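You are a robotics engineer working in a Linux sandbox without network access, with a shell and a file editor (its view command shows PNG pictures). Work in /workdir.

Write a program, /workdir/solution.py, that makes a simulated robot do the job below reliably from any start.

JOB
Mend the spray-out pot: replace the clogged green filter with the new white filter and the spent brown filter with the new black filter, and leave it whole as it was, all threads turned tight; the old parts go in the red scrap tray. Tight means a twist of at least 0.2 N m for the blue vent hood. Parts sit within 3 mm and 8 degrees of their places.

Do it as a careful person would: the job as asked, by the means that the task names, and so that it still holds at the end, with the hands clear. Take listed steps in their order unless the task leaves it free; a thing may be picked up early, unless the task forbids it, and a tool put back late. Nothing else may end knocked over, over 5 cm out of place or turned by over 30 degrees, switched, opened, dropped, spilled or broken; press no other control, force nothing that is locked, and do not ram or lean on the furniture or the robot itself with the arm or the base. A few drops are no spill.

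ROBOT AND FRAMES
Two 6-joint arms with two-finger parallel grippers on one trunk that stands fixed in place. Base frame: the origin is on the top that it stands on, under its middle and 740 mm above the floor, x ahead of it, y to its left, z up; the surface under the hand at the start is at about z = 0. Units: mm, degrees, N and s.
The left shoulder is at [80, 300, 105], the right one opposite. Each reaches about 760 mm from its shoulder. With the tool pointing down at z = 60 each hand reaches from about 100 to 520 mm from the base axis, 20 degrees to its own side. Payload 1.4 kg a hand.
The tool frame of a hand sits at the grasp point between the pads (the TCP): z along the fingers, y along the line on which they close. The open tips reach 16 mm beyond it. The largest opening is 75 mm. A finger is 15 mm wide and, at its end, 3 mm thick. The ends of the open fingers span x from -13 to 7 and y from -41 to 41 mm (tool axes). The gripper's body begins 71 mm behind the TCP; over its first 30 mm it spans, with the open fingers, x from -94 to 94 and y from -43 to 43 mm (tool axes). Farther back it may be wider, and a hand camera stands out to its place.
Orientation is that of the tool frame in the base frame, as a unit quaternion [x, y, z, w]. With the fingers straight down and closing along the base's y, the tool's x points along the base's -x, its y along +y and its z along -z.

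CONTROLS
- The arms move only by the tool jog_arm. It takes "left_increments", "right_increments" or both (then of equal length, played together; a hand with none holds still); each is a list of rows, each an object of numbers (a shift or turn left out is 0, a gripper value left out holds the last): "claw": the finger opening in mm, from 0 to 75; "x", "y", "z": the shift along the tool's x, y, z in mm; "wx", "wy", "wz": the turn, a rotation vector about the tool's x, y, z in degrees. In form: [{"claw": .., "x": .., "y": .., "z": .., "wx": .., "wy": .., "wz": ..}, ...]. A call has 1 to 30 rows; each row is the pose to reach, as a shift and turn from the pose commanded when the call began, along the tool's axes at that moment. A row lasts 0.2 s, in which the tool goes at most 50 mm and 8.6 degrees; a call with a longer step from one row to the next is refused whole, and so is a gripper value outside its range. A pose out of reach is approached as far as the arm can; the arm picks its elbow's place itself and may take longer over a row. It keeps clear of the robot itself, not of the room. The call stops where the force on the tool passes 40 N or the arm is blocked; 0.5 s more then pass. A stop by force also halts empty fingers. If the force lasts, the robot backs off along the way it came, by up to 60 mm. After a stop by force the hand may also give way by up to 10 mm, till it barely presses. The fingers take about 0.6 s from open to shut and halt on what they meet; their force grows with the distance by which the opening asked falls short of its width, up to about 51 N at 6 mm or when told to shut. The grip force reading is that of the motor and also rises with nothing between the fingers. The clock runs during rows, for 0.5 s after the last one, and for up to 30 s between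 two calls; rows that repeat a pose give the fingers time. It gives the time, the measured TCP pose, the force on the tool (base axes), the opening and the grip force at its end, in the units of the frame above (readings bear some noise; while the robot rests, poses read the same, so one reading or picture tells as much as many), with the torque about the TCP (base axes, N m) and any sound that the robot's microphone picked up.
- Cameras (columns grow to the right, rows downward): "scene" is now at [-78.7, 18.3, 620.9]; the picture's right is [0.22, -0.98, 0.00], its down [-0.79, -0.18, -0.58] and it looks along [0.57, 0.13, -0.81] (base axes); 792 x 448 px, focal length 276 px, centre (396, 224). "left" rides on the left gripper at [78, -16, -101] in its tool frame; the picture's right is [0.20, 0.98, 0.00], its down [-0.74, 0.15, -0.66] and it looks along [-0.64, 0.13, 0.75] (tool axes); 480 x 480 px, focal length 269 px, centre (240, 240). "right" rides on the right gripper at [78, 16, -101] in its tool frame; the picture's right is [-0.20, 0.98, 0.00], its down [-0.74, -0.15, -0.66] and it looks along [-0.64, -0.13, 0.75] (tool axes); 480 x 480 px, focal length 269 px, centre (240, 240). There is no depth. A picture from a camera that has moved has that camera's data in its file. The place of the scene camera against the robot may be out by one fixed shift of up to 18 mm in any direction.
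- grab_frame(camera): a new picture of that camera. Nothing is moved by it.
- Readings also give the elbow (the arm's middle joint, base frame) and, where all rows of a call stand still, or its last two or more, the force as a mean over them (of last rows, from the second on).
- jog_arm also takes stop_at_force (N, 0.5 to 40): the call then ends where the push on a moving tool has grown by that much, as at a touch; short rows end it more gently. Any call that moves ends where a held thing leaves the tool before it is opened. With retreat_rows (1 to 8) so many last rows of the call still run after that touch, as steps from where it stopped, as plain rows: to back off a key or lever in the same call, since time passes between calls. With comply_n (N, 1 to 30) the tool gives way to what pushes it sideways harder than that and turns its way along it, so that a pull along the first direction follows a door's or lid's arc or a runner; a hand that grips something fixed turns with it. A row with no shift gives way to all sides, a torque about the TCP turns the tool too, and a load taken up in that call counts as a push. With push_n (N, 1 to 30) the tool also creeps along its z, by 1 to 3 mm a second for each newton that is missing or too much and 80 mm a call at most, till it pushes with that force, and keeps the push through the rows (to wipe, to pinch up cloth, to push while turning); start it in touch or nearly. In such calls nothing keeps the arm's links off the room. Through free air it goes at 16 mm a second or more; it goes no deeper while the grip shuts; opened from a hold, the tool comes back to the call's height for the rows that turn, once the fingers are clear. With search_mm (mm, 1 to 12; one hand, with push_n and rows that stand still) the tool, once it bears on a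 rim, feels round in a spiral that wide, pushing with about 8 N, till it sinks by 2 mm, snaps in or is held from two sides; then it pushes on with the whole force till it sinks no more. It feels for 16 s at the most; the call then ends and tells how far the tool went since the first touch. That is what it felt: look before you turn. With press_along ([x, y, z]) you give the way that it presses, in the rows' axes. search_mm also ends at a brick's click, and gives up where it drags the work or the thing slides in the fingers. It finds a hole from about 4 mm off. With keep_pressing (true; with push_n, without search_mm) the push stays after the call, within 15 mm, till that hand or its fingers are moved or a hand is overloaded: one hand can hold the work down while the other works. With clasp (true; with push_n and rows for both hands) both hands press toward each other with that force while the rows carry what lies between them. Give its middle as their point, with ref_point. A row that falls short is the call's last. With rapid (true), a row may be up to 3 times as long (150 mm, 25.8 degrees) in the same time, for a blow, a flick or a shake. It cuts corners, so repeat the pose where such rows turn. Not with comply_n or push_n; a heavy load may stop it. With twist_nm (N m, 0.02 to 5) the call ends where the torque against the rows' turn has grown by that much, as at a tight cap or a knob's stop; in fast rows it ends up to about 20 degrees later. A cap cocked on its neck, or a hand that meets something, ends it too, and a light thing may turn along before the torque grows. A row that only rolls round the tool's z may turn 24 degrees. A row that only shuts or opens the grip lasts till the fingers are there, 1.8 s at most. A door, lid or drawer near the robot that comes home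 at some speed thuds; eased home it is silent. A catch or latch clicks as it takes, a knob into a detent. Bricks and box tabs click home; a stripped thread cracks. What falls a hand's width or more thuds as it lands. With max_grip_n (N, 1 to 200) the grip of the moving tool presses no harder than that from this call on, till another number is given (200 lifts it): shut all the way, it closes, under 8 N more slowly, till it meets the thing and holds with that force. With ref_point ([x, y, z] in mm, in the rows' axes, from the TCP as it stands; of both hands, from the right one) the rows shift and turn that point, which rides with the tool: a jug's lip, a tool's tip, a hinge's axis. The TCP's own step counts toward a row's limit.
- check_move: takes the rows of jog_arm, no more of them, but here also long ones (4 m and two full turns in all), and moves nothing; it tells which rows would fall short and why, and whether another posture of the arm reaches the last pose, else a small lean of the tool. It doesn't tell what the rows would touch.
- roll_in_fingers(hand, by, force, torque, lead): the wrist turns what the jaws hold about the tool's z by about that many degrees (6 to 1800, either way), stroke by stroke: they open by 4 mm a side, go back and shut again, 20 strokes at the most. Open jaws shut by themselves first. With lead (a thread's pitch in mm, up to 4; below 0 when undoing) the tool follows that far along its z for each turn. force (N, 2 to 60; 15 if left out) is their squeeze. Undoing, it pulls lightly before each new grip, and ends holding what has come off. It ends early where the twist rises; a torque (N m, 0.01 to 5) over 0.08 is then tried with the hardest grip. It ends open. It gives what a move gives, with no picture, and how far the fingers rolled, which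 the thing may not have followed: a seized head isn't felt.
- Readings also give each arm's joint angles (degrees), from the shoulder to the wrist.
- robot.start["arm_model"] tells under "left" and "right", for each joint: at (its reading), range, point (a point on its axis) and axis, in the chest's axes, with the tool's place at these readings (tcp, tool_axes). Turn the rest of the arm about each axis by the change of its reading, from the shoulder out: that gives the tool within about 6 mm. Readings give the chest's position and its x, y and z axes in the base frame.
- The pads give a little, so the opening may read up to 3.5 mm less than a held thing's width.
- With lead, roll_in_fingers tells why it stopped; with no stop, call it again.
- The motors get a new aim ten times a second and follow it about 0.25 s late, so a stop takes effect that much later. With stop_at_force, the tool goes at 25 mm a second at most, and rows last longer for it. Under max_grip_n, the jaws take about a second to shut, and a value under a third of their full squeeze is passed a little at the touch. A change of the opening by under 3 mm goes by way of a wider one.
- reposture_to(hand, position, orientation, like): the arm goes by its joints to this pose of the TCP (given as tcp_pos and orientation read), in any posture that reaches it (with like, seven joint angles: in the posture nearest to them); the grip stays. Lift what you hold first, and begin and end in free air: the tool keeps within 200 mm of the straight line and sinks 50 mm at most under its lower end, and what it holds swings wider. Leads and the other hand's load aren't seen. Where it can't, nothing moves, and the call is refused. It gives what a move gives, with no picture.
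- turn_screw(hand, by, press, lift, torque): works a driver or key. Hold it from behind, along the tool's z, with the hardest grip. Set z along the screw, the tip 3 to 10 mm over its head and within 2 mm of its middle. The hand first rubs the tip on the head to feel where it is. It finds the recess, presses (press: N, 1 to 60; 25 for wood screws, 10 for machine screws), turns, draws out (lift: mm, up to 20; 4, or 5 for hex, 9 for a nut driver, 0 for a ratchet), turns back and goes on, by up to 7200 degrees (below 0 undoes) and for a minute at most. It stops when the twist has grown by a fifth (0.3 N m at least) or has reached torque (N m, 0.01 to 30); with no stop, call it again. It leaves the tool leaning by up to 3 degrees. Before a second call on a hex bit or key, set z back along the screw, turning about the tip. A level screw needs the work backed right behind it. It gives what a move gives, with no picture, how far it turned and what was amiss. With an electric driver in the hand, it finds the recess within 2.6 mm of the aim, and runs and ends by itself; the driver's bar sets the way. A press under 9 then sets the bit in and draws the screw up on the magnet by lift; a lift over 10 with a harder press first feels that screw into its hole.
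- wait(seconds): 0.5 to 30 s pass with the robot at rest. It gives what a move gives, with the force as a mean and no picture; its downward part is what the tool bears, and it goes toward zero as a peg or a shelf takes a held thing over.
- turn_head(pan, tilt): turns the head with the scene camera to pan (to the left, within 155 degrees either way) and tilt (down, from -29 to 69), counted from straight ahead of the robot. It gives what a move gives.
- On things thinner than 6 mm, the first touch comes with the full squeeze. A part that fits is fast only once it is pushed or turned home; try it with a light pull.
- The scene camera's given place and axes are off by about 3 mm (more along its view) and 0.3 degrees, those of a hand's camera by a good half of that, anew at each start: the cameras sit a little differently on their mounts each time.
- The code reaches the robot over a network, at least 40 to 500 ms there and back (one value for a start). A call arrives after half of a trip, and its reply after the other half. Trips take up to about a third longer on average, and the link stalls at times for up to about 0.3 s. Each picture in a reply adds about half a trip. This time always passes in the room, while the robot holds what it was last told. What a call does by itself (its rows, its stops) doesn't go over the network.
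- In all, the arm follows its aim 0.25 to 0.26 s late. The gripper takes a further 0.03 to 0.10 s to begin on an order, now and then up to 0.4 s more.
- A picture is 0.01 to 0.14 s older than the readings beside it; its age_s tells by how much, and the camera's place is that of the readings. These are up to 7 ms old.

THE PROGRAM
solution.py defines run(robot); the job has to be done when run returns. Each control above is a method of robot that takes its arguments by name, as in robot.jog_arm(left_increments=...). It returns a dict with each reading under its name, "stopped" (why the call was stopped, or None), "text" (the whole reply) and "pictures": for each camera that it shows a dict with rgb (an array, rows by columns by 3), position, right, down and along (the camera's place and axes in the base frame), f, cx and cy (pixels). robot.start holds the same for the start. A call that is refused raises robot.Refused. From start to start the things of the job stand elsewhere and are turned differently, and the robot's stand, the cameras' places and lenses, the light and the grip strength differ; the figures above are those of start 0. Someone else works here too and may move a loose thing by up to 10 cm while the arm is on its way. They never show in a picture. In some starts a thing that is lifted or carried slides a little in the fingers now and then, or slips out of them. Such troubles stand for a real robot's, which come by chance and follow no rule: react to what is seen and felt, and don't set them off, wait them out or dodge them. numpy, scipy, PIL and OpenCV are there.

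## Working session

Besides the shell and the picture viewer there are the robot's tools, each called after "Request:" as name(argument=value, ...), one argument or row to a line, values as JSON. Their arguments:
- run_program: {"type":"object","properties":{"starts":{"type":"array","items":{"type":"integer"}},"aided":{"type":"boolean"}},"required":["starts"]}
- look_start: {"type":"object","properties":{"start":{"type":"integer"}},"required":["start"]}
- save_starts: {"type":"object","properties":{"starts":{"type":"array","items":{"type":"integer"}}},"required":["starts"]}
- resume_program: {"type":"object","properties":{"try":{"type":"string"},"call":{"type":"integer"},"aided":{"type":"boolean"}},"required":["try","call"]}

Start 0 reads:
t: 0.0
left_tcp_pos: [399.5, 297.2, 120.7]
left_orientation: [-0.002, 1.0, -0.003, 0.003]
left_wrist_force: [-0.3, 0.0, -0.3]
left_ft_torque: [0.0, -0.03, 0.0]
left_finger_gap: 74.9
left_finger_force: 0.1
left_joint angles: [0.3, 24.7, 0.0, 75.4, 79.6, 89.7, 0.4]
left_elbow: [190.1, 299.2, 344.9]
right_tcp_pos: [398.7, -297.5, 131.0]
right_orientation: [0.001, 1.0, 0.003, 0.002]
right_wrist_force: [-0.4, 0.6, 0.5]
right_ft_torque: [0.04, -0.04, 0.02]
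right_finger_gap: 74.9
right_finger_force: 0.0
right_joint angles: [0.2, 24.9, 0.0, 72.7, 82.1, 89.7, 0.3]
right_elbow: [190.9, -298.9, 345.1]
chest position: [-0.1, 0.0, 104.9]
chest axes: [[1.0, 0.0, 0.0], [0.0, 1.0, 0.0], [0.0, 0.0, 1.0]]
head pan, tilt: [12.6, 54.3]
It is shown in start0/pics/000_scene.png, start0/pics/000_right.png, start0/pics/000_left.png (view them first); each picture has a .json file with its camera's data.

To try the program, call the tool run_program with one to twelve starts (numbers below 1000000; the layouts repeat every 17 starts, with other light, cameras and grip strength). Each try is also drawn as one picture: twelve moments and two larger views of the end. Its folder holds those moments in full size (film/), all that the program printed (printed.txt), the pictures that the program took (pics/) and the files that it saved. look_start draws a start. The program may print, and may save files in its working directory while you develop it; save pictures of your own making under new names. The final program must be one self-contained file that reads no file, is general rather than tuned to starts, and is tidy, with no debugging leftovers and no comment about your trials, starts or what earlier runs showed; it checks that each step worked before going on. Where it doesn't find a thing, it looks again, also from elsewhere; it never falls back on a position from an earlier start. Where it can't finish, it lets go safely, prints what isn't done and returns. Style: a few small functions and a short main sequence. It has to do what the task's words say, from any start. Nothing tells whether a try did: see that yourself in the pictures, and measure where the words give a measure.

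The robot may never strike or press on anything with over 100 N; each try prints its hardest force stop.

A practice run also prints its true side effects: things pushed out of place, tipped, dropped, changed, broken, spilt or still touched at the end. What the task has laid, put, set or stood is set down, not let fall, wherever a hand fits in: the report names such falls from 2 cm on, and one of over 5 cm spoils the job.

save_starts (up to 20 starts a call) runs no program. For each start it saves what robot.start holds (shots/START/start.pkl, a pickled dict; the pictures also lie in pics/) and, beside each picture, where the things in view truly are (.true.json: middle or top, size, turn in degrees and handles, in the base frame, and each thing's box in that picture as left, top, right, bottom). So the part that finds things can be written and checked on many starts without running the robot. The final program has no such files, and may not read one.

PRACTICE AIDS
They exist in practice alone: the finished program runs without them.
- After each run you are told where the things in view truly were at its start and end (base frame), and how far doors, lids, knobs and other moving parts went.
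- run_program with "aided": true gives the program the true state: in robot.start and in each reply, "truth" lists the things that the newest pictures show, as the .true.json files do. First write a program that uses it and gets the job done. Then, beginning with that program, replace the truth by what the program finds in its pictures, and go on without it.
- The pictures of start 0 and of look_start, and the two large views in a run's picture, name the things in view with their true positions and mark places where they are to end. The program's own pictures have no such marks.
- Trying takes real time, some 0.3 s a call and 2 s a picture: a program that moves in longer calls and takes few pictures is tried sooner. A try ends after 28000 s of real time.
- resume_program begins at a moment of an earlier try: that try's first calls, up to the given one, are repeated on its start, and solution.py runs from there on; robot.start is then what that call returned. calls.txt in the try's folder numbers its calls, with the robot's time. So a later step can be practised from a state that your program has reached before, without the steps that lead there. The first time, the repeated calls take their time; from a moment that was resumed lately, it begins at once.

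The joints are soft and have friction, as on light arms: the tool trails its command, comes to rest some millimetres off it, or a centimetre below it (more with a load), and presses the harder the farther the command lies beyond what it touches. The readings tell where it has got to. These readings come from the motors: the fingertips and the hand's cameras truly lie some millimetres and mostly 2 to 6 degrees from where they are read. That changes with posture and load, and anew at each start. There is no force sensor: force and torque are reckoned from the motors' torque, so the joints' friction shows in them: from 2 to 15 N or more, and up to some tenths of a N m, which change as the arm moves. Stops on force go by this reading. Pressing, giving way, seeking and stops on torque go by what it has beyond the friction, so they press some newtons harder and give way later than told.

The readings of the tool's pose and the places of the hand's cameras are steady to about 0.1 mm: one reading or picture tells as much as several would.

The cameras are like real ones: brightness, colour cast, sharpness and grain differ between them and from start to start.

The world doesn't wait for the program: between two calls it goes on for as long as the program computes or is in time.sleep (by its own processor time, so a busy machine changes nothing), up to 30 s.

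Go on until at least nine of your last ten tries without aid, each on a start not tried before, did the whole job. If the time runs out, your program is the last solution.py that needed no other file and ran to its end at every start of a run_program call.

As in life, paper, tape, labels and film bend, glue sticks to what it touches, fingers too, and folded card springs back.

```bash
cd /workdir; ls -laR . | head -50; cat start0/pics/*.json
```

```text
.:
total 16
drwxr-xr-x  4 agent agent 4096 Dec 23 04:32 .
drwxr-xr-x 22 root  root  4096 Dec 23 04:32 ..
drwxr-xr-x  2 agent agent 4096 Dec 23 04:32 pics
drwxr-xr-x  3 agent agent 4096 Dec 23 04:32 start0

./pics:
total 8
drwxr-xr-x 2 agent agent 4096 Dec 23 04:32 .
drwxr-xr-x 4 agent agent 4096 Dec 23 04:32 ..

./start0:
total 12
drwxr-xr-x 3 agent agent 4096 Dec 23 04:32 .
drwxr-xr-x 4 agent agent 4096 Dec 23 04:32 ..
drwxr-xr-x 2 agent agent 4096 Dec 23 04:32 pics

./start0/pics:
total 1084
drwxr-xr-x 2 agent agent   4096 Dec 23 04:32 .
drwxr-xr-x 3 agent agent   4096 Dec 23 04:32 ..
-rw-r--r-- 1 agent agent    195 Jan  1  1970 000_left.json
-rw-r--r-- 1 agent agent 274735 Jan  1  1970 000_left.png
-rw-r--r-- 1 agent agent    196 Jan  1  1970 000_right.json
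-rw-r--r-- 1 agent agent 297913 Jan  1  1970 000_right.png
-rw-r--r-- 1 agent agent    194 Jan  1  1970 000_scene.json
-rw-r--r-- 1 agent agent 509841 Jan  1  1970 000_scene.png
{"position": [321.2, 282.0, 221.7], "right": [-0.2062, 0.9785, -0.0067], "down": [0.7335, 0.1591, 0.6608], "along": [0.6476, 0.1313, -0.7506], "f": 269.2, "cx": 240.0, "cy": 240.0, "age_s": 0.04}{"position": [320.4, -281.7, 231.6], "right": [0.2042, 0.979, 0.0055], "down": [0.7358, -0.1572, 0.6587], "along": [0.6457, -0.1304, -0.7524], "f": 269.2, "cx": 240.0, "cy": 240.0, "age_s": 0.031}{"position": [-78.7, 18.3, 620.9], "right": [0.2189, -0.9757, 0.0], "down": [-0.7922, -0.1777, -0.5838], "along": [0.5697, 0.1278, -0.8119], "f": 275.6, "cx": 396.0, "cy": 224.0, "age_s": 0.031}
```

View /workdir/start0/pics/000_scene.png

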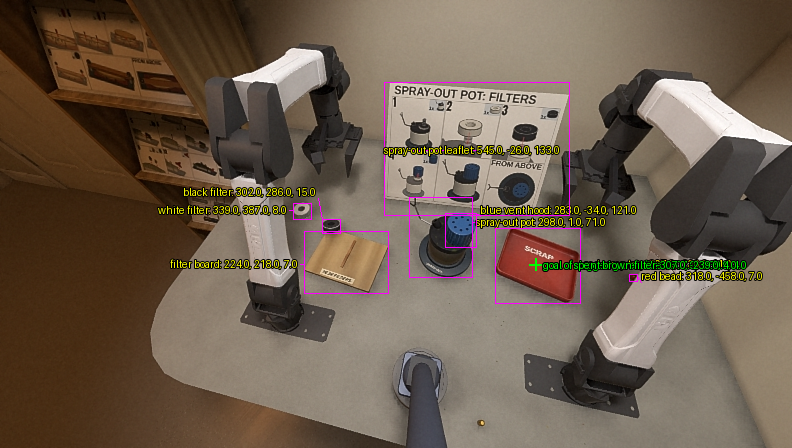

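View /workdir/start0/pics/000_right.png

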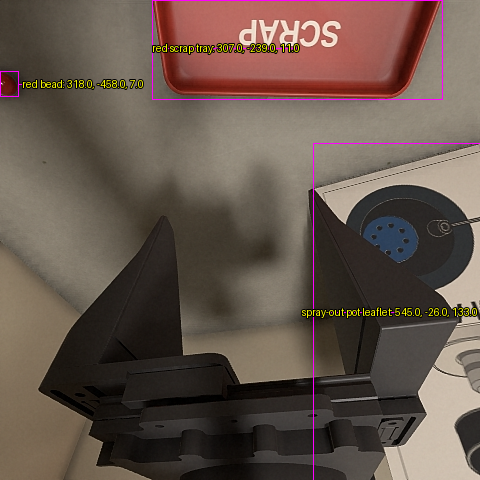

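View /workdir/start0/pics/000_left.png

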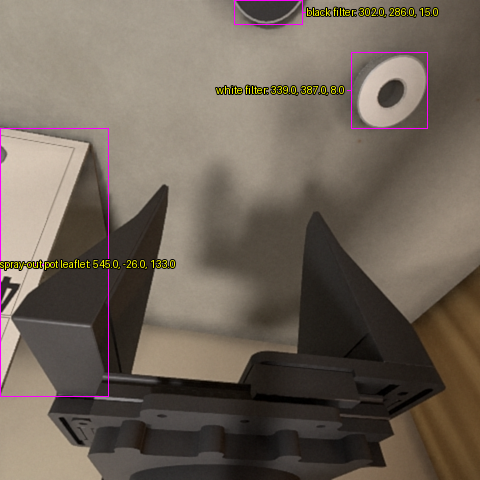

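Request:
save_starts(
  starts=[0,1,2,3,4,5,6,7,8,9,10,11,12,13,14,15,16],
)

```text
shots/0: start.pkl, pics/000_scene.true.json, pics/000_right.true.json, pics/000_left.true.json
shots/1: start.pkl, pics/000_scene.true.json, pics/000_right.true.json, pics/000_left.true.json
shots/2: start.pkl, pics/000_scene.true.json, pics/000_right.true.json, pics/000_left.true.json
shots/3: start.pkl, pics/000_scene.true.json, pics/000_right.true.json, pics/000_left.true.json
shots/4: start.pkl, pics/000_scene.true.json, pics/000_right.true.json, pics/000_left.true.json
shots/5: start.pkl, pics/000_scene.true.json, pics/000_right.true.json, pics/000_left.true.json
shots/6: start.pkl, pics/000_scene.true.json, pics/000_right.true.json, pics/000_left.true.json
shots/7: start.pkl, pics/000_scene.true.json, pics/000_right.true.json, pics/000_left.true.json
shots/8: start.pkl, pics/000_scene.true.json, pics/000_right.true.json, pics/000_left.true.json
shots/9: start.pkl, pics/000_scene.true.json, pics/000_right.true.json, pics/000_left.true.json
shots/10: start.pkl, pics/000_scene.true.json, pics/000_right.true.json, pics/000_left.true.json
shots/11: start.pkl, pics/000_scene.true.json, pics/000_right.true.json, pics/000_left.true.json
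shots/12: start.pkl, pics/000_scene.true.json, pics/000_right.true.json, pics/000_left.true.json
shots/13: start.pkl, pics/000_scene.true.json, pics/000_right.true.json, pics/000_left.true.json
shots/14: start.pkl, pics/000_scene.true.json, pics/000_right.true.json, pics/000_left.true.json
shots/15: start.pkl, pics/000_scene.true.json, pics/000_right.true.json, pics/000_left.true.json
shots/16: start.pkl, pics/000_scene.true.json, pics/000_right.true.json, pics/000_left.true.json
```

```bash
cd /workdir; python3 -c "
import sys; print(sys.version)
import cv2, scipy, numpy; print(cv2.__version__, scipy.__version__, numpy.__version__)"; nproc; free -g; pip list 2>/dev/null
```

```text
3.13.15 (main, Aug  5 2026, 12:25:43) [GCC 15.3.0]
4.12.0 1.16.1 2.3.5
2
               total        used        free      shared  buff/cache   available
Mem:               3           0           3           0           0           3
Swap:              0           0           0
```

```bash
cd /workdir; ls shots/0 shots/0/pics; python3 -c "
import json
for t in json.load(open('shots/0/pics/000_scene.true.json')): print(t)
" ; cat shots/0/pics/000_scene.true.json; python3 -c "
import pickle
s=pickle.load(open('shots/0/start.pkl','rb'))
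for k,v in s.items():
    if k=='pictures':
        for c,p in v.items(): print(c,{a:(b if a!='rgb' else b.shape) for a,b in p.items()})
    else: print(k,':',v)
"
```

```text
shots/0:
pics
start.pkl

shots/0/pics:
000_left.json
000_left.png
000_left.true.json
000_right.json
000_right.png
000_right.true.json
000_scene.json
000_scene.png
000_scene.true.json
time_s
things
{"time_s": 0.0, "things": [{"name": "spray-out pot", "centre": [298.0, 1.0, 71.0], "size": [172.0, 132.0, 142.0], "yaw": -112.0, "tilt": 0, "foot_top_z": [0.0, 142.0], "box": [409, 197, 472, 277]}, {"name": "white filter", "centre": [339.0, 387.0, 8.0], "size": [45.0, 45.0, 16.0], "yaw": -113.0, "tilt": 0, "foot_top_z": [0.0, 16.0], "box": [293, 203, 311, 219]}, {"name": "black filter", "centre": [302.0, 286.0, 15.0], "size": [45.0, 45.0, 16.0], "yaw": -75.0, "tilt": 21, "foot_top_z": [-2.0, 32.0], "box": [322, 219, 340, 233]}, {"name": "blue vent hood", "centre": [283.0, -34.0, 121.0], "size": [58.0, 58.0, 46.0], "yaw": -112.0, "tilt": 0, "foot_top_z": [98.0, 144.0], "box": [445, 213, 476, 247]}, {"name": "scrap tray", "top": [307.0, -239.0, 4.0], "size": [164.0, 134.0], "yaw": -105.0}, {"name": "red scrap tray", "centre": [307.0, -239.0, 11.0], "size": [170.0, 140.0, 22.0], "yaw": -105.0, "tilt": 0, "foot_top_z": [0.0, 22.0], "box": [495, 228, 580, 303]}, {"name": "red bead", "centre": [318.0, -458.0, 7.0], "size": [16.0, 16.0, 15.0], "yaw": -89.0, "tilt": 0, "foot_top_z": [0.0, 15.0], "box": [629, 274, 637, 281]}, {"name": "filter board", "centre": [224.0, 218.0, 7.0], "size": [170.0, 130.0, 14.0], "yaw": -97.0, "tilt": 0, "foot_top_z": [0.0, 14.0], "box": [304, 231, 388, 293]}, {"name": "spray-out pot leaflet", "centre": [545.0, -26.0, 133.0], "size": [420.0, 193.0, 265.0], "yaw": -86.0, "tilt": 0, "foot_top_z":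 [0.0, 265.0], "box": [384, 82, 569, 215]}]}stopped : None
text : t: 0.0
left_tcp_pos: [399.5, 297.2, 120.7]
left_orientation: [-0.002, 1.0, -0.003, 0.003]
left_wrist_force: [-0.3, 0.0, -0.3]
left_ft_torque: [0.0, -0.03, 0.0]
left_finger_gap: 74.9
left_finger_force: 0.1
left_joint angles: [0.3, 24.7, 0.0, 75.4, 79.6, 89.7, 0.4]
left_elbow: [190.1, 299.2, 344.9]
right_tcp_pos: [398.7, -297.5, 131.0]
right_orientation: [0.001, 1.0, 0.003, 0.002]
right_wrist_force: [-0.4, 0.6, 0.5]
right_ft_torque: [0.04, -0.04, 0.02]
right_finger_gap: 74.9
right_finger_force: 0.0
right_joint angles: [0.2, 24.9, 0.0, 72.7, 82.1, 89.7, 0.3]
right_elbow: [190.9, -298.9, 345.1]
chest position: [-0.1, 0.0, 104.9]
chest axes: [[1.0, 0.0, 0.0], [0.0, 1.0, 0.0], [0.0, 0.0, 1.0]]
head pan, tilt: [12.6, 54.3]
t : 0.0
left_tcp_pos : [399.5, 297.2, 120.7]
left_orientation : [-0.002, 1.0, -0.003, 0.003]
left_wrist_force : [-0.3, 0.0, -0.3]
left_ft_torque : [0.0, -0.03, 0.0]
left_finger_gap : 74.9
left_finger_force : 0.1
left_joint angles : [0.3, 24.7, 0.0, 75.4, 79.6, 89.7, 0.4]
left_elbow : [190.1, 299.2, 344.9]
right_tcp_pos : [398.7, -297.5, 131.0]
right_orientation : [0.001, 1.0, 0.003, 0.002]
right_wrist_force : [-0.4, 0.6, 0.5]
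right_ft_torque : [0.04, -0.04, 0.02]
right_finger_gap : 74.9
right_finger_force : 0.0
right_joint angles : [0.2, 24.9, 0.0, 72.7, 82.1, 89.7, 0.3]
right_elbow : [190.9, -298.9, 345.1]
chest position : [-0.1, 0.0, 104.9]
chest axes : [[1.0, 0.0, 0.0], [0.0, 1.0, 0.0], [0.0, 0.0, 1.0]]
head pan, tilt : [12.6, 54.3]
scene {'position': array([-78.7,  18.3, 620.9]), 'right': array([ 0.2189, -0.9757,  0.    ]), 'down': array([-0.7922, -0.1777, -0.5838]), 'along': array([ 0.5697,  0.1278, -0.8119]), 'f': 275.6, 'cx': 396.0, 'cy': 224.0, 'age_s': 0.031, 'rgb': (448, 792, 3)}
right {'position': array([ 320.4, -281.7,  231.6]), 'right': array([0.2042, 0.979 , 0.0055]), 'down': array([ 0.7358, -0.1572,  0.6587]), 'along': array([ 0.6457, -0.1304, -0.7524]), 'f': 269.2, 'cx': 240.0, 'cy': 240.0, 'age_s': 0.031, 'rgb': (480, 480, 3)}
left {'position': array([321.2, 282. , 221.7]), 'right': array([-0.2062,  0.9785, -0.0067]), 'down': array([0.7335, 0.1591, 0.6608]), 'along': array([ 0.6476,  0.1313, -0.7506]), 'f': 269.2, 'cx': 240.0, 'cy': 240.0, 'age_s': 0.04, 'rgb': (480, 480, 3)}
arm_model : {'left': {'at': [0.26, 24.66, 0.0, 75.36, 79.57, 89.71, 0.43], 'range': [[-148.0, 173.0], [-88.0, 118.0], [0.0, 0.0], [2.0, 175.0], [-88.0, 88.0], [2.0, 178.0], [-118.0, 118.0]], 'point': [[60.0, 300.0, -40.9], [80.0, 299.9, 0.0], [80.0, 299.9, 0.0], [190.2, 299.4, 240.0], [441.9, 298.2, 256.4], [481.9, 298.1, 182.7], [442.6, 298.1, 147.1]], 'axis': [[0.0, 0.0, -1.0], [0.0046, 1.0, 0.0], [0.0, 0.0, 0.0], [0.0046, 1.0, 0.0], [0.0046, 1.0, 0.0], [1.0, -0.0046, 0.007], [-0.007, 0.0051, 1.0]], 'slides': [False, False, False, False, False, False, False], 'tcp': [399.5, 297.3, 15.8], 'tool_axes': [[-1.0, -0.0029, -0.007], [-0.0029, 1.0, -0.0051], [0.007, -0.0051, -1.0]]}, 'right': {'at': [0.24, 24.89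, 0.0, 72.74, 82.13, 89.72, 0.34], 'range': [[-148.0, 173.0], [-88.0, 118.0], [0.0, 0.0], [2.0, 175.0], [-88.0, 88.0], [2.0, 178.0], [-118.0, 118.0]], 'point': [[60.0, -300.0, -40.9], [80.0, -299.9, 0.0], [80.0, -299.9, 0.0], [191.1, -299.4, 239.5], [441.9, -298.4, 266.5], [481.7, -298.2, 192.7], [442.4, -298.2, 157.2]], 'axis': [[0.0, 0.0, 1.0], [-0.0042, 1.0, 0.0], [0.0, 0.0, 0.0], [-0.0042, 1.0, 0.0], [-0.0042, 1.0, 0.0], [-1.0, -0.0042, -0.0044], [0.0044, 0.005, -1.0]], 'slides': [False, False, False, False, False, False, False], 'tcp': [398.9, -297.5, 26.0], 'tool_axes': [[-1.0, 0.0016, -0.0043], [0.0016, 1.0, 0.005], [0.0044, 0.005, -1.0]]}}
```

```bash
cd /workdir; cat > show.py <<'E'
import sys,cv2,numpy as np
# usage: show.py out scale x0 y0 x1 y1 file
out,sc=sys.argv[1],float(sys.argv[2]); x0,y0,x1,y1=map(int,sys.argv[3:7])
im=cv2.imread(sys.argv[7])[y0:y1,x0:x1]
cv2.imwrite(out,cv2.resize(im,None,fx=sc,fy=sc,interpolation=cv2.INTER_CUBIC))
E
python3 - <<'E'
import pickle,cv2,numpy as np,json
ims=[]
for i in range(17):
    s=pickle.load(open(f'shots/{i}/start.pkl','rb'))
    im=s['pictures']['scene']['rgb'][:,:,::-1].copy()
    cv2.imwrite(f'pics/raw_{i}.png',im)
    cv2.putText(im,str(i),(10,30),0,1,(0,255,255),2)
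    ims.append(im)
    T=json.load(open(f'shots/{i}/pics/000_scene.true.json'))['things']
    print(i,s['head pan, tilt'],s['pictures']['scene']['position'],s['left_tcp_pos'],s['right_tcp_pos'])
    for t in T: print('    ',t['name'],t.get('centre',t.get('top')),t['size'],t['yaw'],t.get('tilt'),t.get('foot_top_z'))
ims.append(ims[0]*0)
for k in range(3):
    a=ims[6*k:6*k+6]
    cv2.imwrite(f'pics/all{k}.png',np.vstack([np.hstack(a[2*j:2*j+2]) for j in range(3)]))
E
python3 show.py pics/z.png 5 370 70 600 310 pics/raw_0.png
```

```text
0 [12.6, 54.3] [-78.7  18.3 620.9] [399.5, 297.2, 120.7] [398.7, -297.5, 131.0]
     spray-out pot [298.0, 1.0, 71.0] [172.0, 132.0, 142.0] -112.0 0 [0.0, 142.0]
     white filter [339.0, 387.0, 8.0] [45.0, 45.0, 16.0] -113.0 0 [0.0, 16.0]
     black filter [302.0, 286.0, 15.0] [45.0, 45.0, 16.0] -75.0 21 [-2.0, 32.0]
     blue vent hood [283.0, -34.0, 121.0] [58.0, 58.0, 46.0] -112.0 0 [98.0, 144.0]
     scrap tray [307.0, -239.0, 4.0] [164.0, 134.0] -105.0 None None
     red scrap tray [307.0, -239.0, 11.0] [170.0, 140.0, 22.0] -105.0 0 [0.0, 22.0]
     red bead [318.0, -458.0, 7.0] [16.0, 16.0, 15.0] -89.0 0 [0.0, 15.0]
     filter board [224.0, 218.0, 7.0] [170.0, 130.0, 14.0] -97.0 0 [0.0, 14.0]
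     spray-out pot leaflet [545.0, -26.0, 133.0] [420.0, 193.0, 265.0] -86.0 0 [0.0, 265.0]
1 [-0.8, 45.1] [-66.1  -1.3 635.1] [397.8, 297.3, 136.1] [399.2, -297.3, 130.9]
     spray-out pot [317.0, 22.0, 71.0] [172.0, 132.0, 142.0] -51.0 0 [0.0, 142.0]
     white filter [408.0, 273.0, 8.0] [45.0, 45.0, 16.0] 105.0 0 [0.0, 16.0]
     black filter [368.0, 372.0, 8.0] [45.0, 45.0, 16.0] 111.0 0 [0.0, 16.0]
     blue vent hood [341.0, -6.0, 121.0] [58.0, 58.0, 46.0] -51.0 0 [98.0, 144.0]
     scrap tray [286.0, -233.0, 4.0] [164.0, 134.0] -107.0 None None
     red scrap tray [286.0, -233.0, 11.0] [170.0, 140.0, 22.0] -107.0 0 [0.0, 22.0]
     filter board [282.0, 234.0, 7.0] [170.0, 130.0, 14.0] -90.0 0 [0.0, 14.0]
     red bead [318.0, -458.0, 7.0] [16.0, 16.0, 15.0] -89.0 0 [0.0, 15.0]
     spray-out pot leaflet [548.0, 23.0, 133.0] [420.0, 193.0, 265.0] -90.0 0 [0.0, 265.0]
2 [0.1, 57.0] [-8.010e+01  2.000e-01  6.171e+02] [399.6, 297.1, 131.4] [397.7, -297.3, 131.0]
     spray-out pot [146.0, 151.0, 71.0] [172.0, 132.0, 142.0] -165.0 0 [0.0, 142.0]
     white filter [372.0, 370.0, 8.0] [45.0, 45.0, 16.0] 135.0 0 [0.0, 16.0]
     black filter [259.0, 294.0, 17.0] [45.0, 45.0, 16.0] 165.0 0 [9.0, 25.0]
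     blue vent hood [110.0, 141.0, 121.0] [58.0, 58.0, 46.0] -165.0 0 [98.0, 144.0]
     scrap tray [169.0, -66.0, 4.0] [164.0, 134.0] -58.0 None None
     red bead [268.0, -308.0, 7.0] [16.0, 16.0, 15.0] -89.0 0 [0.0, 15.0]
     filter board [204.0, 353.0, 7.0] [170.0, 130.0, 14.0] -87.0 0 [0.0, 14.0]
     spray-out pot leaflet [476.0, 53.0, 133.0] [420.0, 193.0, 265.0] -100.0 0 [0.0, 265.0]
     red scrap tray [169.0, -66.0, 11.0] [170.0, 140.0, 22.0] -58.0 0 [0.0, 22.0]
3 [-8.1, 62.4] [-88.4 -10.2 610. ] [398.9, 297.5, 125.9] [399.8, -297.5, 130.5]
     spray-out pot [192.0, -27.0, 71.0] [172.0, 132.0, 142.0] -117.0 0 [0.0, 142.0]
     white filter [302.0, 336.0, 15.0] [45.0, 45.0, 16.0] 109.0 21 [-4.0, 34.0]
     black filter [337.0, 82.0, 8.0] [45.0, 45.0, 16.0] 98.0 0 [0.0, 16.0]
     blue vent hood [175.0, -61.0, 121.0] [58.0, 58.0, 46.0] -117.0 0 [98.0, 144.0]
     scrap tray [236.0, -279.0, 4.0] [164.0, 134.0] -119.0 None None
     filter board [343.0, 243.0, 7.0] [170.0, 130.0, 14.0] -110.0 0 [0.0, 14.0]
     red scrap tray [236.0, -279.0, 11.0] [170.0, 140.0, 22.0] -119.0 0 [0.0, 22.0]
     red bead [318.0, -458.0, 7.0] [16.0, 16.0, 15.0] -89.0 0 [0.0, 15.0]
     spray-out pot leaflet [540.0, -119.0, 133.0] [420.0, 193.0, 265.0] -88.0 0 [0.0, 265.0]
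4 [2.7, 58.0] [-81.7   3.7 615.7] [396.9, 297.7, 132.0] [397.7, -297.3, 131.2]
     spray-out pot [338.0, -11.0, 71.0] [172.0, 132.0, 142.0] -93.0 0 [0.0, 142.0]
     white filter [220.0, -6.0, 8.0] [45.0, 45.0, 16.0] 33.0 0 [0.0, 16.0]
     black filter [272.0, 343.0, 8.0] [45.0, 45.0, 16.0] 1.0 0 [0.0, 16.0]
     blue vent hood [337.0, -48.0, 121.0] [58.0, 58.0, 46.0] -93.0 0 [98.0, 144.0]
     scrap tray [289.0, -247.0, 4.0] [164.0, 134.0] -86.0 None None
     red scrap tray [289.0, -247.0, 11.0] [170.0, 140.0, 22.0] -86.0 0 [0.0, 22.0]
     filter board [301.0, 190.0, 7.0] [170.0, 130.0, 14.0] -91.0 0 [0.0, 14.0]
     spray-out pot leaflet [582.0, -57.0, 133.0] [420.0, 193.0, 265.0] -89.0 0 [0.0, 265.0]
5 [3.3, 51.4] [-73.2   4.9 625.2] [399.4, 297.4, 117.9] [397.8, -297.4, 131.2]
     spray-out pot [368.0, -50.0, 71.0] [172.0, 132.0, 142.0] -86.0 0 [0.0, 142.0]
     white filter [180.0, 22.0, 8.0] [45.0, 45.0, 16.0] 131.0 0 [0.0, 16.0]
     black filter [382.0, 321.0, 8.0] [45.0, 45.0, 16.0] 94.0 0 [0.0, 16.0]
     blue vent hood [371.0, -87.0, 121.0] [58.0, 58.0, 46.0] -86.0 0 [98.0, 144.0]
     scrap tray [249.0, -275.0, 4.0] [164.0, 134.0] -84.0 None None
     red scrap tray [249.0, -275.0, 11.0] [170.0, 140.0, 22.0] -84.0 0 [0.0, 22.0]
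     red bead [318.0, -458.0, 7.0] [16.0, 16.0, 15.0] -89.0 0 [0.0, 15.0]
     filter board [215.0, 265.0, 7.0] [170.0, 130.0, 14.0] -78.0 0 [0.0, 14.0]
     spray-out pot leaflet [574.0, 14.0, 133.0] [420.0, 193.0, 265.0] -88.0 0 [0.0, 265.0]
6 [4.0, 55.3] [-78.2   5.7 619.4] [400.0, 297.0, 115.9] [398.2, -297.9, 131.0]
     spray-out pot [202.0, -85.0, 71.0] [172.0, 132.0, 142.0] -80.0 0 [0.0, 142.0]
     white filter [199.0, 104.0, 13.0] [45.0, 45.0, 16.0] -82.0 15 [-2.0, 28.0]
     black filter [340.0, 14.0, 8.0] [45.0, 45.0, 16.0] 60.0 0 [0.0, 16.0]
     blue vent hood [208.0, -122.0, 121.0] [58.0, 58.0, 46.0] -80.0 0 [98.0, 144.0]
     scrap tray [266.0, -305.0, 4.0] [164.0, 134.0] -60.0 None None
     red scrap tray [266.0, -305.0, 11.0] [170.0, 140.0, 22.0] -60.0 0 [0.0, 22.0]
     filter board [233.0, 200.0, 7.0] [170.0, 130.0, 14.0] -102.0 0 [0.0, 14.0]
     spray-out pot leaflet [521.0, -38.0, 133.0] [420.0, 193.0, 265.0] -86.0 0 [0.0, 265.0]
7 [5.3, 55.3] [-78.3   7.6 619.5] [399.6, 297.3, 120.4] [399.3, -298.0, 131.1]
     spray-out pot [241.0, 29.0, 71.0] [172.0, 132.0, 142.0] -87.0 0 [0.0, 142.0]
     white filter [274.0, 327.0, 14.0] [45.0, 45.0, 16.0] -180.0 17 [-1.0, 29.0]
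     black filter [375.0, 272.0, 8.0] [45.0, 45.0, 16.0] -38.0 0 [0.0, 16.0]
     blue vent hood [243.0, -8.0, 121.0] [58.0, 58.0, 46.0] -87.0 0 [98.0, 144.0]
     scrap tray [277.0, -256.0, 4.0] [164.0, 134.0] -101.0 None None
     red scrap tray [277.0, -256.0, 11.0] [170.0, 140.0, 22.0] -101.0 0 [0.0, 22.0]
     filter board [241.0, 226.0, 7.0] [170.0, 130.0, 14.0] -84.0 0 [0.0, 14.0]
     spray-out pot leaflet [562.0, 36.0, 133.0] [420.0, 193.0, 265.0] -92.0 0 [0.0, 265.0]
8 [-4.9, 55.3] [-78.3  -7.  619.3] [399.1, 297.7, 113.1] [398.7, -297.1, 131.2]
     spray-out pot [253.0, -16.0, 71.0] [172.0, 132.0, 142.0] -72.0 0 [0.0, 142.0]
     white filter [447.0, 363.0, 8.0] [45.0, 45.0, 16.0] 13.0 0 [0.0, 16.0]
     black filter [212.0, 211.0, 14.0] [45.0, 45.0, 16.0] 46.0 17 [-3.0, 30.0]
     blue vent hood [264.0, -51.0, 121.0] [58.0, 58.0, 46.0] -72.0 0 [98.0, 144.0]
     scrap tray [241.0, -248.0, 4.0] [164.0, 134.0] -81.0 None None
     filter board [296.0, 224.0, 7.0] [170.0, 130.0, 14.0] -106.0 0 [0.0, 14.0]
     red scrap tray [241.0, -248.0, 11.0] [170.0, 140.0, 22.0] -81.0 0 [0.0, 22.0]
     red bead [318.0, -458.0, 7.0] [16.0, 16.0, 15.0] -89.0 0 [0.0, 15.0]
     spray-out pot leaflet [543.0, -111.0, 133.0] [420.0, 193.0, 265.0] -102.0 0 [0.0, 265.0]
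9 [2.4, 57.5] [-81.    3.4 616.3] [399.3, 297.1, 120.3] [398.6, -297.5, 131.1]
     spray-out pot [180.0, 24.0, 71.0] [172.0, 132.0, 142.0] -52.0 0 [0.0, 142.0]
     white filter [364.0, 232.0, 13.0] [45.0, 45.0, 16.0] 114.0 15 [-3.0, 29.0]
     black filter [207.0, 251.0, 14.0] [45.0, 45.0, 16.0] -6.0 17 [-1.0, 28.0]
     blue vent hood [202.0, -6.0, 121.0] [58.0, 58.0, 46.0] -52.0 0 [98.0, 144.0]
     scrap tray [260.0, -193.0, 4.0] [164.0, 134.0] -92.0 None None
     filter board [284.0, 243.0, 7.0] [170.0, 130.0, 14.0] -92.0 0 [0.0, 14.0]
     red scrap tray [260.0, -193.0, 11.0] [170.0, 140.0, 22.0] -92.0 0 [0.0, 22.0]
     red bead [318.0, -458.0, 7.0] [16.0, 16.0, 15.0] -89.0 0 [0.0, 15.0]
     spray-out pot leaflet [556.0, -18.0, 133.0] [420.0, 193.0, 265.0] -92.0 0 [0.0, 265.0]
10 [-12.8, 59.9] [-86.1 -16.9 613.1] [399.1, 297.2, 122.8] [399.8, -297.4, 130.9]
     spray-out pot [323.0, -2.0, 71.0] [172.0, 132.0, 142.0] -97.0 0 [0.0, 142.0]
     white filter [180.0, 211.0, 8.0] [45.0, 45.0, 16.0] -132.0 0 [0.0, 16.0]
     black filter [364.0, 150.0, 15.0] [45.0, 45.0, 16.0] 94.0 22 [-4.0, 34.0]
     blue vent hood [318.0, -39.0, 121.0] [58.0, 58.0, 46.0] -97.0 0 [98.0, 144.0]
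     scrap tray [311.0, -246.0, 4.0] [164.0, 134.0] -68.0 None None
     filter board [310.0, 239.0, 7.0] [170.0, 130.0, 14.0] -94.0 0 [0.0, 14.0]
     red scrap tray [311.0, -246.0, 11.0] [170.0, 140.0, 22.0] -68.0 0 [0.0, 22.0]
     red bead [318.0, -458.0, 7.0] [16.0, 16.0, 15.0] -89.0 0 [0.0, 15.0]
     spray-out pot leaflet [530.0, -30.0, 133.0] [420.0, 193.0, 265.0] -93.0 0 [0.0, 265.0]
11 [1.1, 64.1] [-90.4   1.4 607.8] [397.9, 297.0, 131.6] [388.0, -219.6, 131.0]
     spray-out pot [190.0, -16.0, 71.0] [172.0, 132.0, 142.0] -143.0 0 [0.0, 142.0]
     white filter [354.0, 174.0, 8.0] [45.0, 45.0, 16.0] -3.0 0 [0.0, 16.0]
     black filter [164.0, 228.0, 17.0] [45.0, 45.0, 16.0] 156.0 0 [9.0, 25.0]
     blue vent hood [160.0, -39.0, 121.0] [58.0, 58.0, 46.0] -143.0 0 [98.0, 144.0]
     scrap tray [226.0, -259.0, 4.0] [164.0, 134.0] -78.0 None None
     spray-out pot leaflet [498.0, -149.0, 133.0] [420.0, 193.0, 265.0] -95.0 0 [0.0, 265.0]
     red scrap tray [226.0, -259.0, 11.0] [170.0, 140.0, 22.0] -78.0 0 [0.0, 22.0]
     filter board [214.0, 195.0, 7.0] [170.0, 130.0, 14.0] -93.0 0 [0.0, 14.0]
12 [-9.9, 61.3] [-87.4 -12.7 611.3] [398.6, 297.3, 133.3] [399.3, -297.4, 130.9]
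     spray-out pot [204.0, -68.0, 71.0] [172.0, 132.0, 142.0] -55.0 0 [0.0, 142.0]
     white filter [308.0, 275.0, 17.0] [45.0, 45.0, 16.0] -164.0 0 [9.0, 25.0]
     black filter [121.0, 116.0, 8.0] [45.0, 45.0, 16.0] 126.0 0 [0.0, 16.0]
     blue vent hood [225.0, -99.0, 121.0] [58.0, 58.0, 46.0] -55.0 0 [98.0, 144.0]
     scrap tray [266.0, -290.0, 4.0] [164.0, 134.0] -99.0 None None
     red scrap tray [266.0, -290.0, 11.0] [170.0, 140.0, 22.0] -99.0 0 [0.0, 22.0]
     filter board [310.0, 193.0, 7.0] [170.0, 130.0, 14.0] -84.0 0 [0.0, 14.0]
     spray-out pot leaflet [509.0, -86.0, 133.0] [420.0, 193.0, 265.0] -94.0 0 [0.0, 265.0]
13 [-2.7, 61.5] [-86.5  -3.5 611. ] [307.3, 297.5, 131.3] [398.5, -297.2, 130.8]
     spray-out pot [201.0, -30.0, 71.0] [172.0, 132.0, 142.0] -37.0 0 [0.0, 142.0]
     white filter [403.0, 388.0, 8.0] [45.0, 45.0, 16.0] 49.0 0 [0.0, 16.0]
     black filter [153.0, 256.0, 8.0] [45.0, 45.0, 16.0] -154.0 0 [0.0, 16.0]
     blue vent hood [231.0, -53.0, 121.0] [58.0, 58.0, 46.0] -37.0 0 [98.0, 144.0]
     scrap tray [280.0, -252.0, 4.0] [164.0, 134.0] -98.0 None None
     filter board [267.0, 227.0, 7.0] [170.0, 130.0, 14.0] -97.0 0 [0.0, 14.0]
     red scrap tray [280.0, -252.0, 11.0] [170.0, 140.0, 22.0] -98.0 0 [0.0, 22.0]
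     red bead [318.0, -458.0, 7.0] [16.0, 16.0, 15.0] -89.0 0 [0.0, 15.0]
     spray-out pot leaflet [508.0, 93.0, 133.0] [420.0, 193.0, 265.0] -80.0 0 [0.0, 265.0]
14 [10.7, 57.9] [-82.8  14.6 615.8] [398.9, 297.7, 131.3] [399.1, -298.0, 130.5]
     spray-out pot [312.0, 43.0, 71.0] [172.0, 132.0, 142.0] -53.0 0 [0.0, 142.0]
     white filter [409.0, 372.0, 8.0] [45.0, 45.0, 16.0] -150.0 0 [0.0, 16.0]
     blue vent hood [334.0, 13.0, 121.0] [58.0, 58.0, 46.0] -53.0 0 [98.0, 144.0]
     scrap tray [226.0, -200.0, 4.0] [164.0, 134.0] -105.0 None None
     red bead [318.0, -408.0, 7.0] [16.0, 16.0, 15.0] -89.0 0 [0.0, 15.0]
     filter board [219.0, 274.0, 7.0] [170.0, 130.0, 14.0] -102.0 0 [0.0, 14.0]
     red scrap tray [226.0, -200.0, 11.0] [170.0, 140.0, 22.0] -105.0 0 [0.0, 22.0]
     spray-out pot leaflet [559.0, 71.0, 133.0] [420.0, 193.0, 265.0] -90.0 0 [0.0, 265.0]
15 [-12.9, 67.3] [-97.  -14.5 604. ] [399.7, 296.9, 118.5] [398.3, -297.7, 131.2]
     spray-out pot [212.0, -39.0, 71.0] [172.0, 132.0, 142.0] -109.0 0 [0.0, 142.0]
     white filter [219.0, 109.0, 8.0] [45.0, 45.0, 16.0] 73.0 0 [0.0, 16.0]
     black filter [382.0, 216.0, 8.0] [45.0, 45.0, 16.0] -149.0 0 [0.0, 16.0]
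     blue vent hood [200.0, -74.0, 121.0] [58.0, 58.0, 46.0] -109.0 0 [98.0, 144.0]
     scrap tray [243.0, -289.0, 4.0] [164.0, 134.0] -65.0 None None
     filter board [249.0, 262.0, 7.0] [170.0, 130.0, 14.0] -95.0 0 [0.0, 14.0]
     red scrap tray [243.0, -289.0, 11.0] [170.0, 140.0, 22.0] -65.0 0 [0.0, 22.0]
     red bead [318.0, -458.0, 7.0] [16.0, 16.0, 15.0] -89.0 0 [0.0, 15.0]
     spray-out pot leaflet [527.0, -48.0, 133.0] [420.0, 193.0, 265.0] -90.0 0 [0.0, 265.0]
16 [-3.0, 59.5] [-83.7  -3.9 613.6] [307.8, 298.1, 295.1] [399.3, -297.7, 115.1]
     spray-out pot [248.0, -90.0, 71.0] [172.0, 132.0, 142.0] -68.0 0 [0.0, 142.0]
     white filter [168.0, 70.0, 17.0] [45.0, 45.0, 16.0] 128.0 0 [9.0, 25.0]
     black filter [127.0, 208.0, 13.0] [45.0, 45.0, 16.0] -162.0 14 [-2.0, 28.0]
     blue vent hood [262.0, -125.0, 121.0] [58.0, 58.0, 46.0] -68.0 0 [98.0, 144.0]
     scrap tray [413.0, -321.0, 4.0] [164.0, 134.0] -81.0 None None
     red scrap tray [413.0, -321.0, 11.0] [170.0, 140.0, 22.0] -81.0 0 [0.0, 22.0]
     red bead [619.0, -382.0, 7.0] [16.0, 16.0, 15.0] -44.0 0 [0.0, 15.0]
     spray-out pot leaflet [439.0, 78.0, 133.0] [420.0, 193.0, 265.0] -39.0 0 [0.0, 265.0]
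     filter board [103.0, 110.0, 7.0] [170.0, 130.0, 14.0] -48.0 0 [0.0, 14.0]
```

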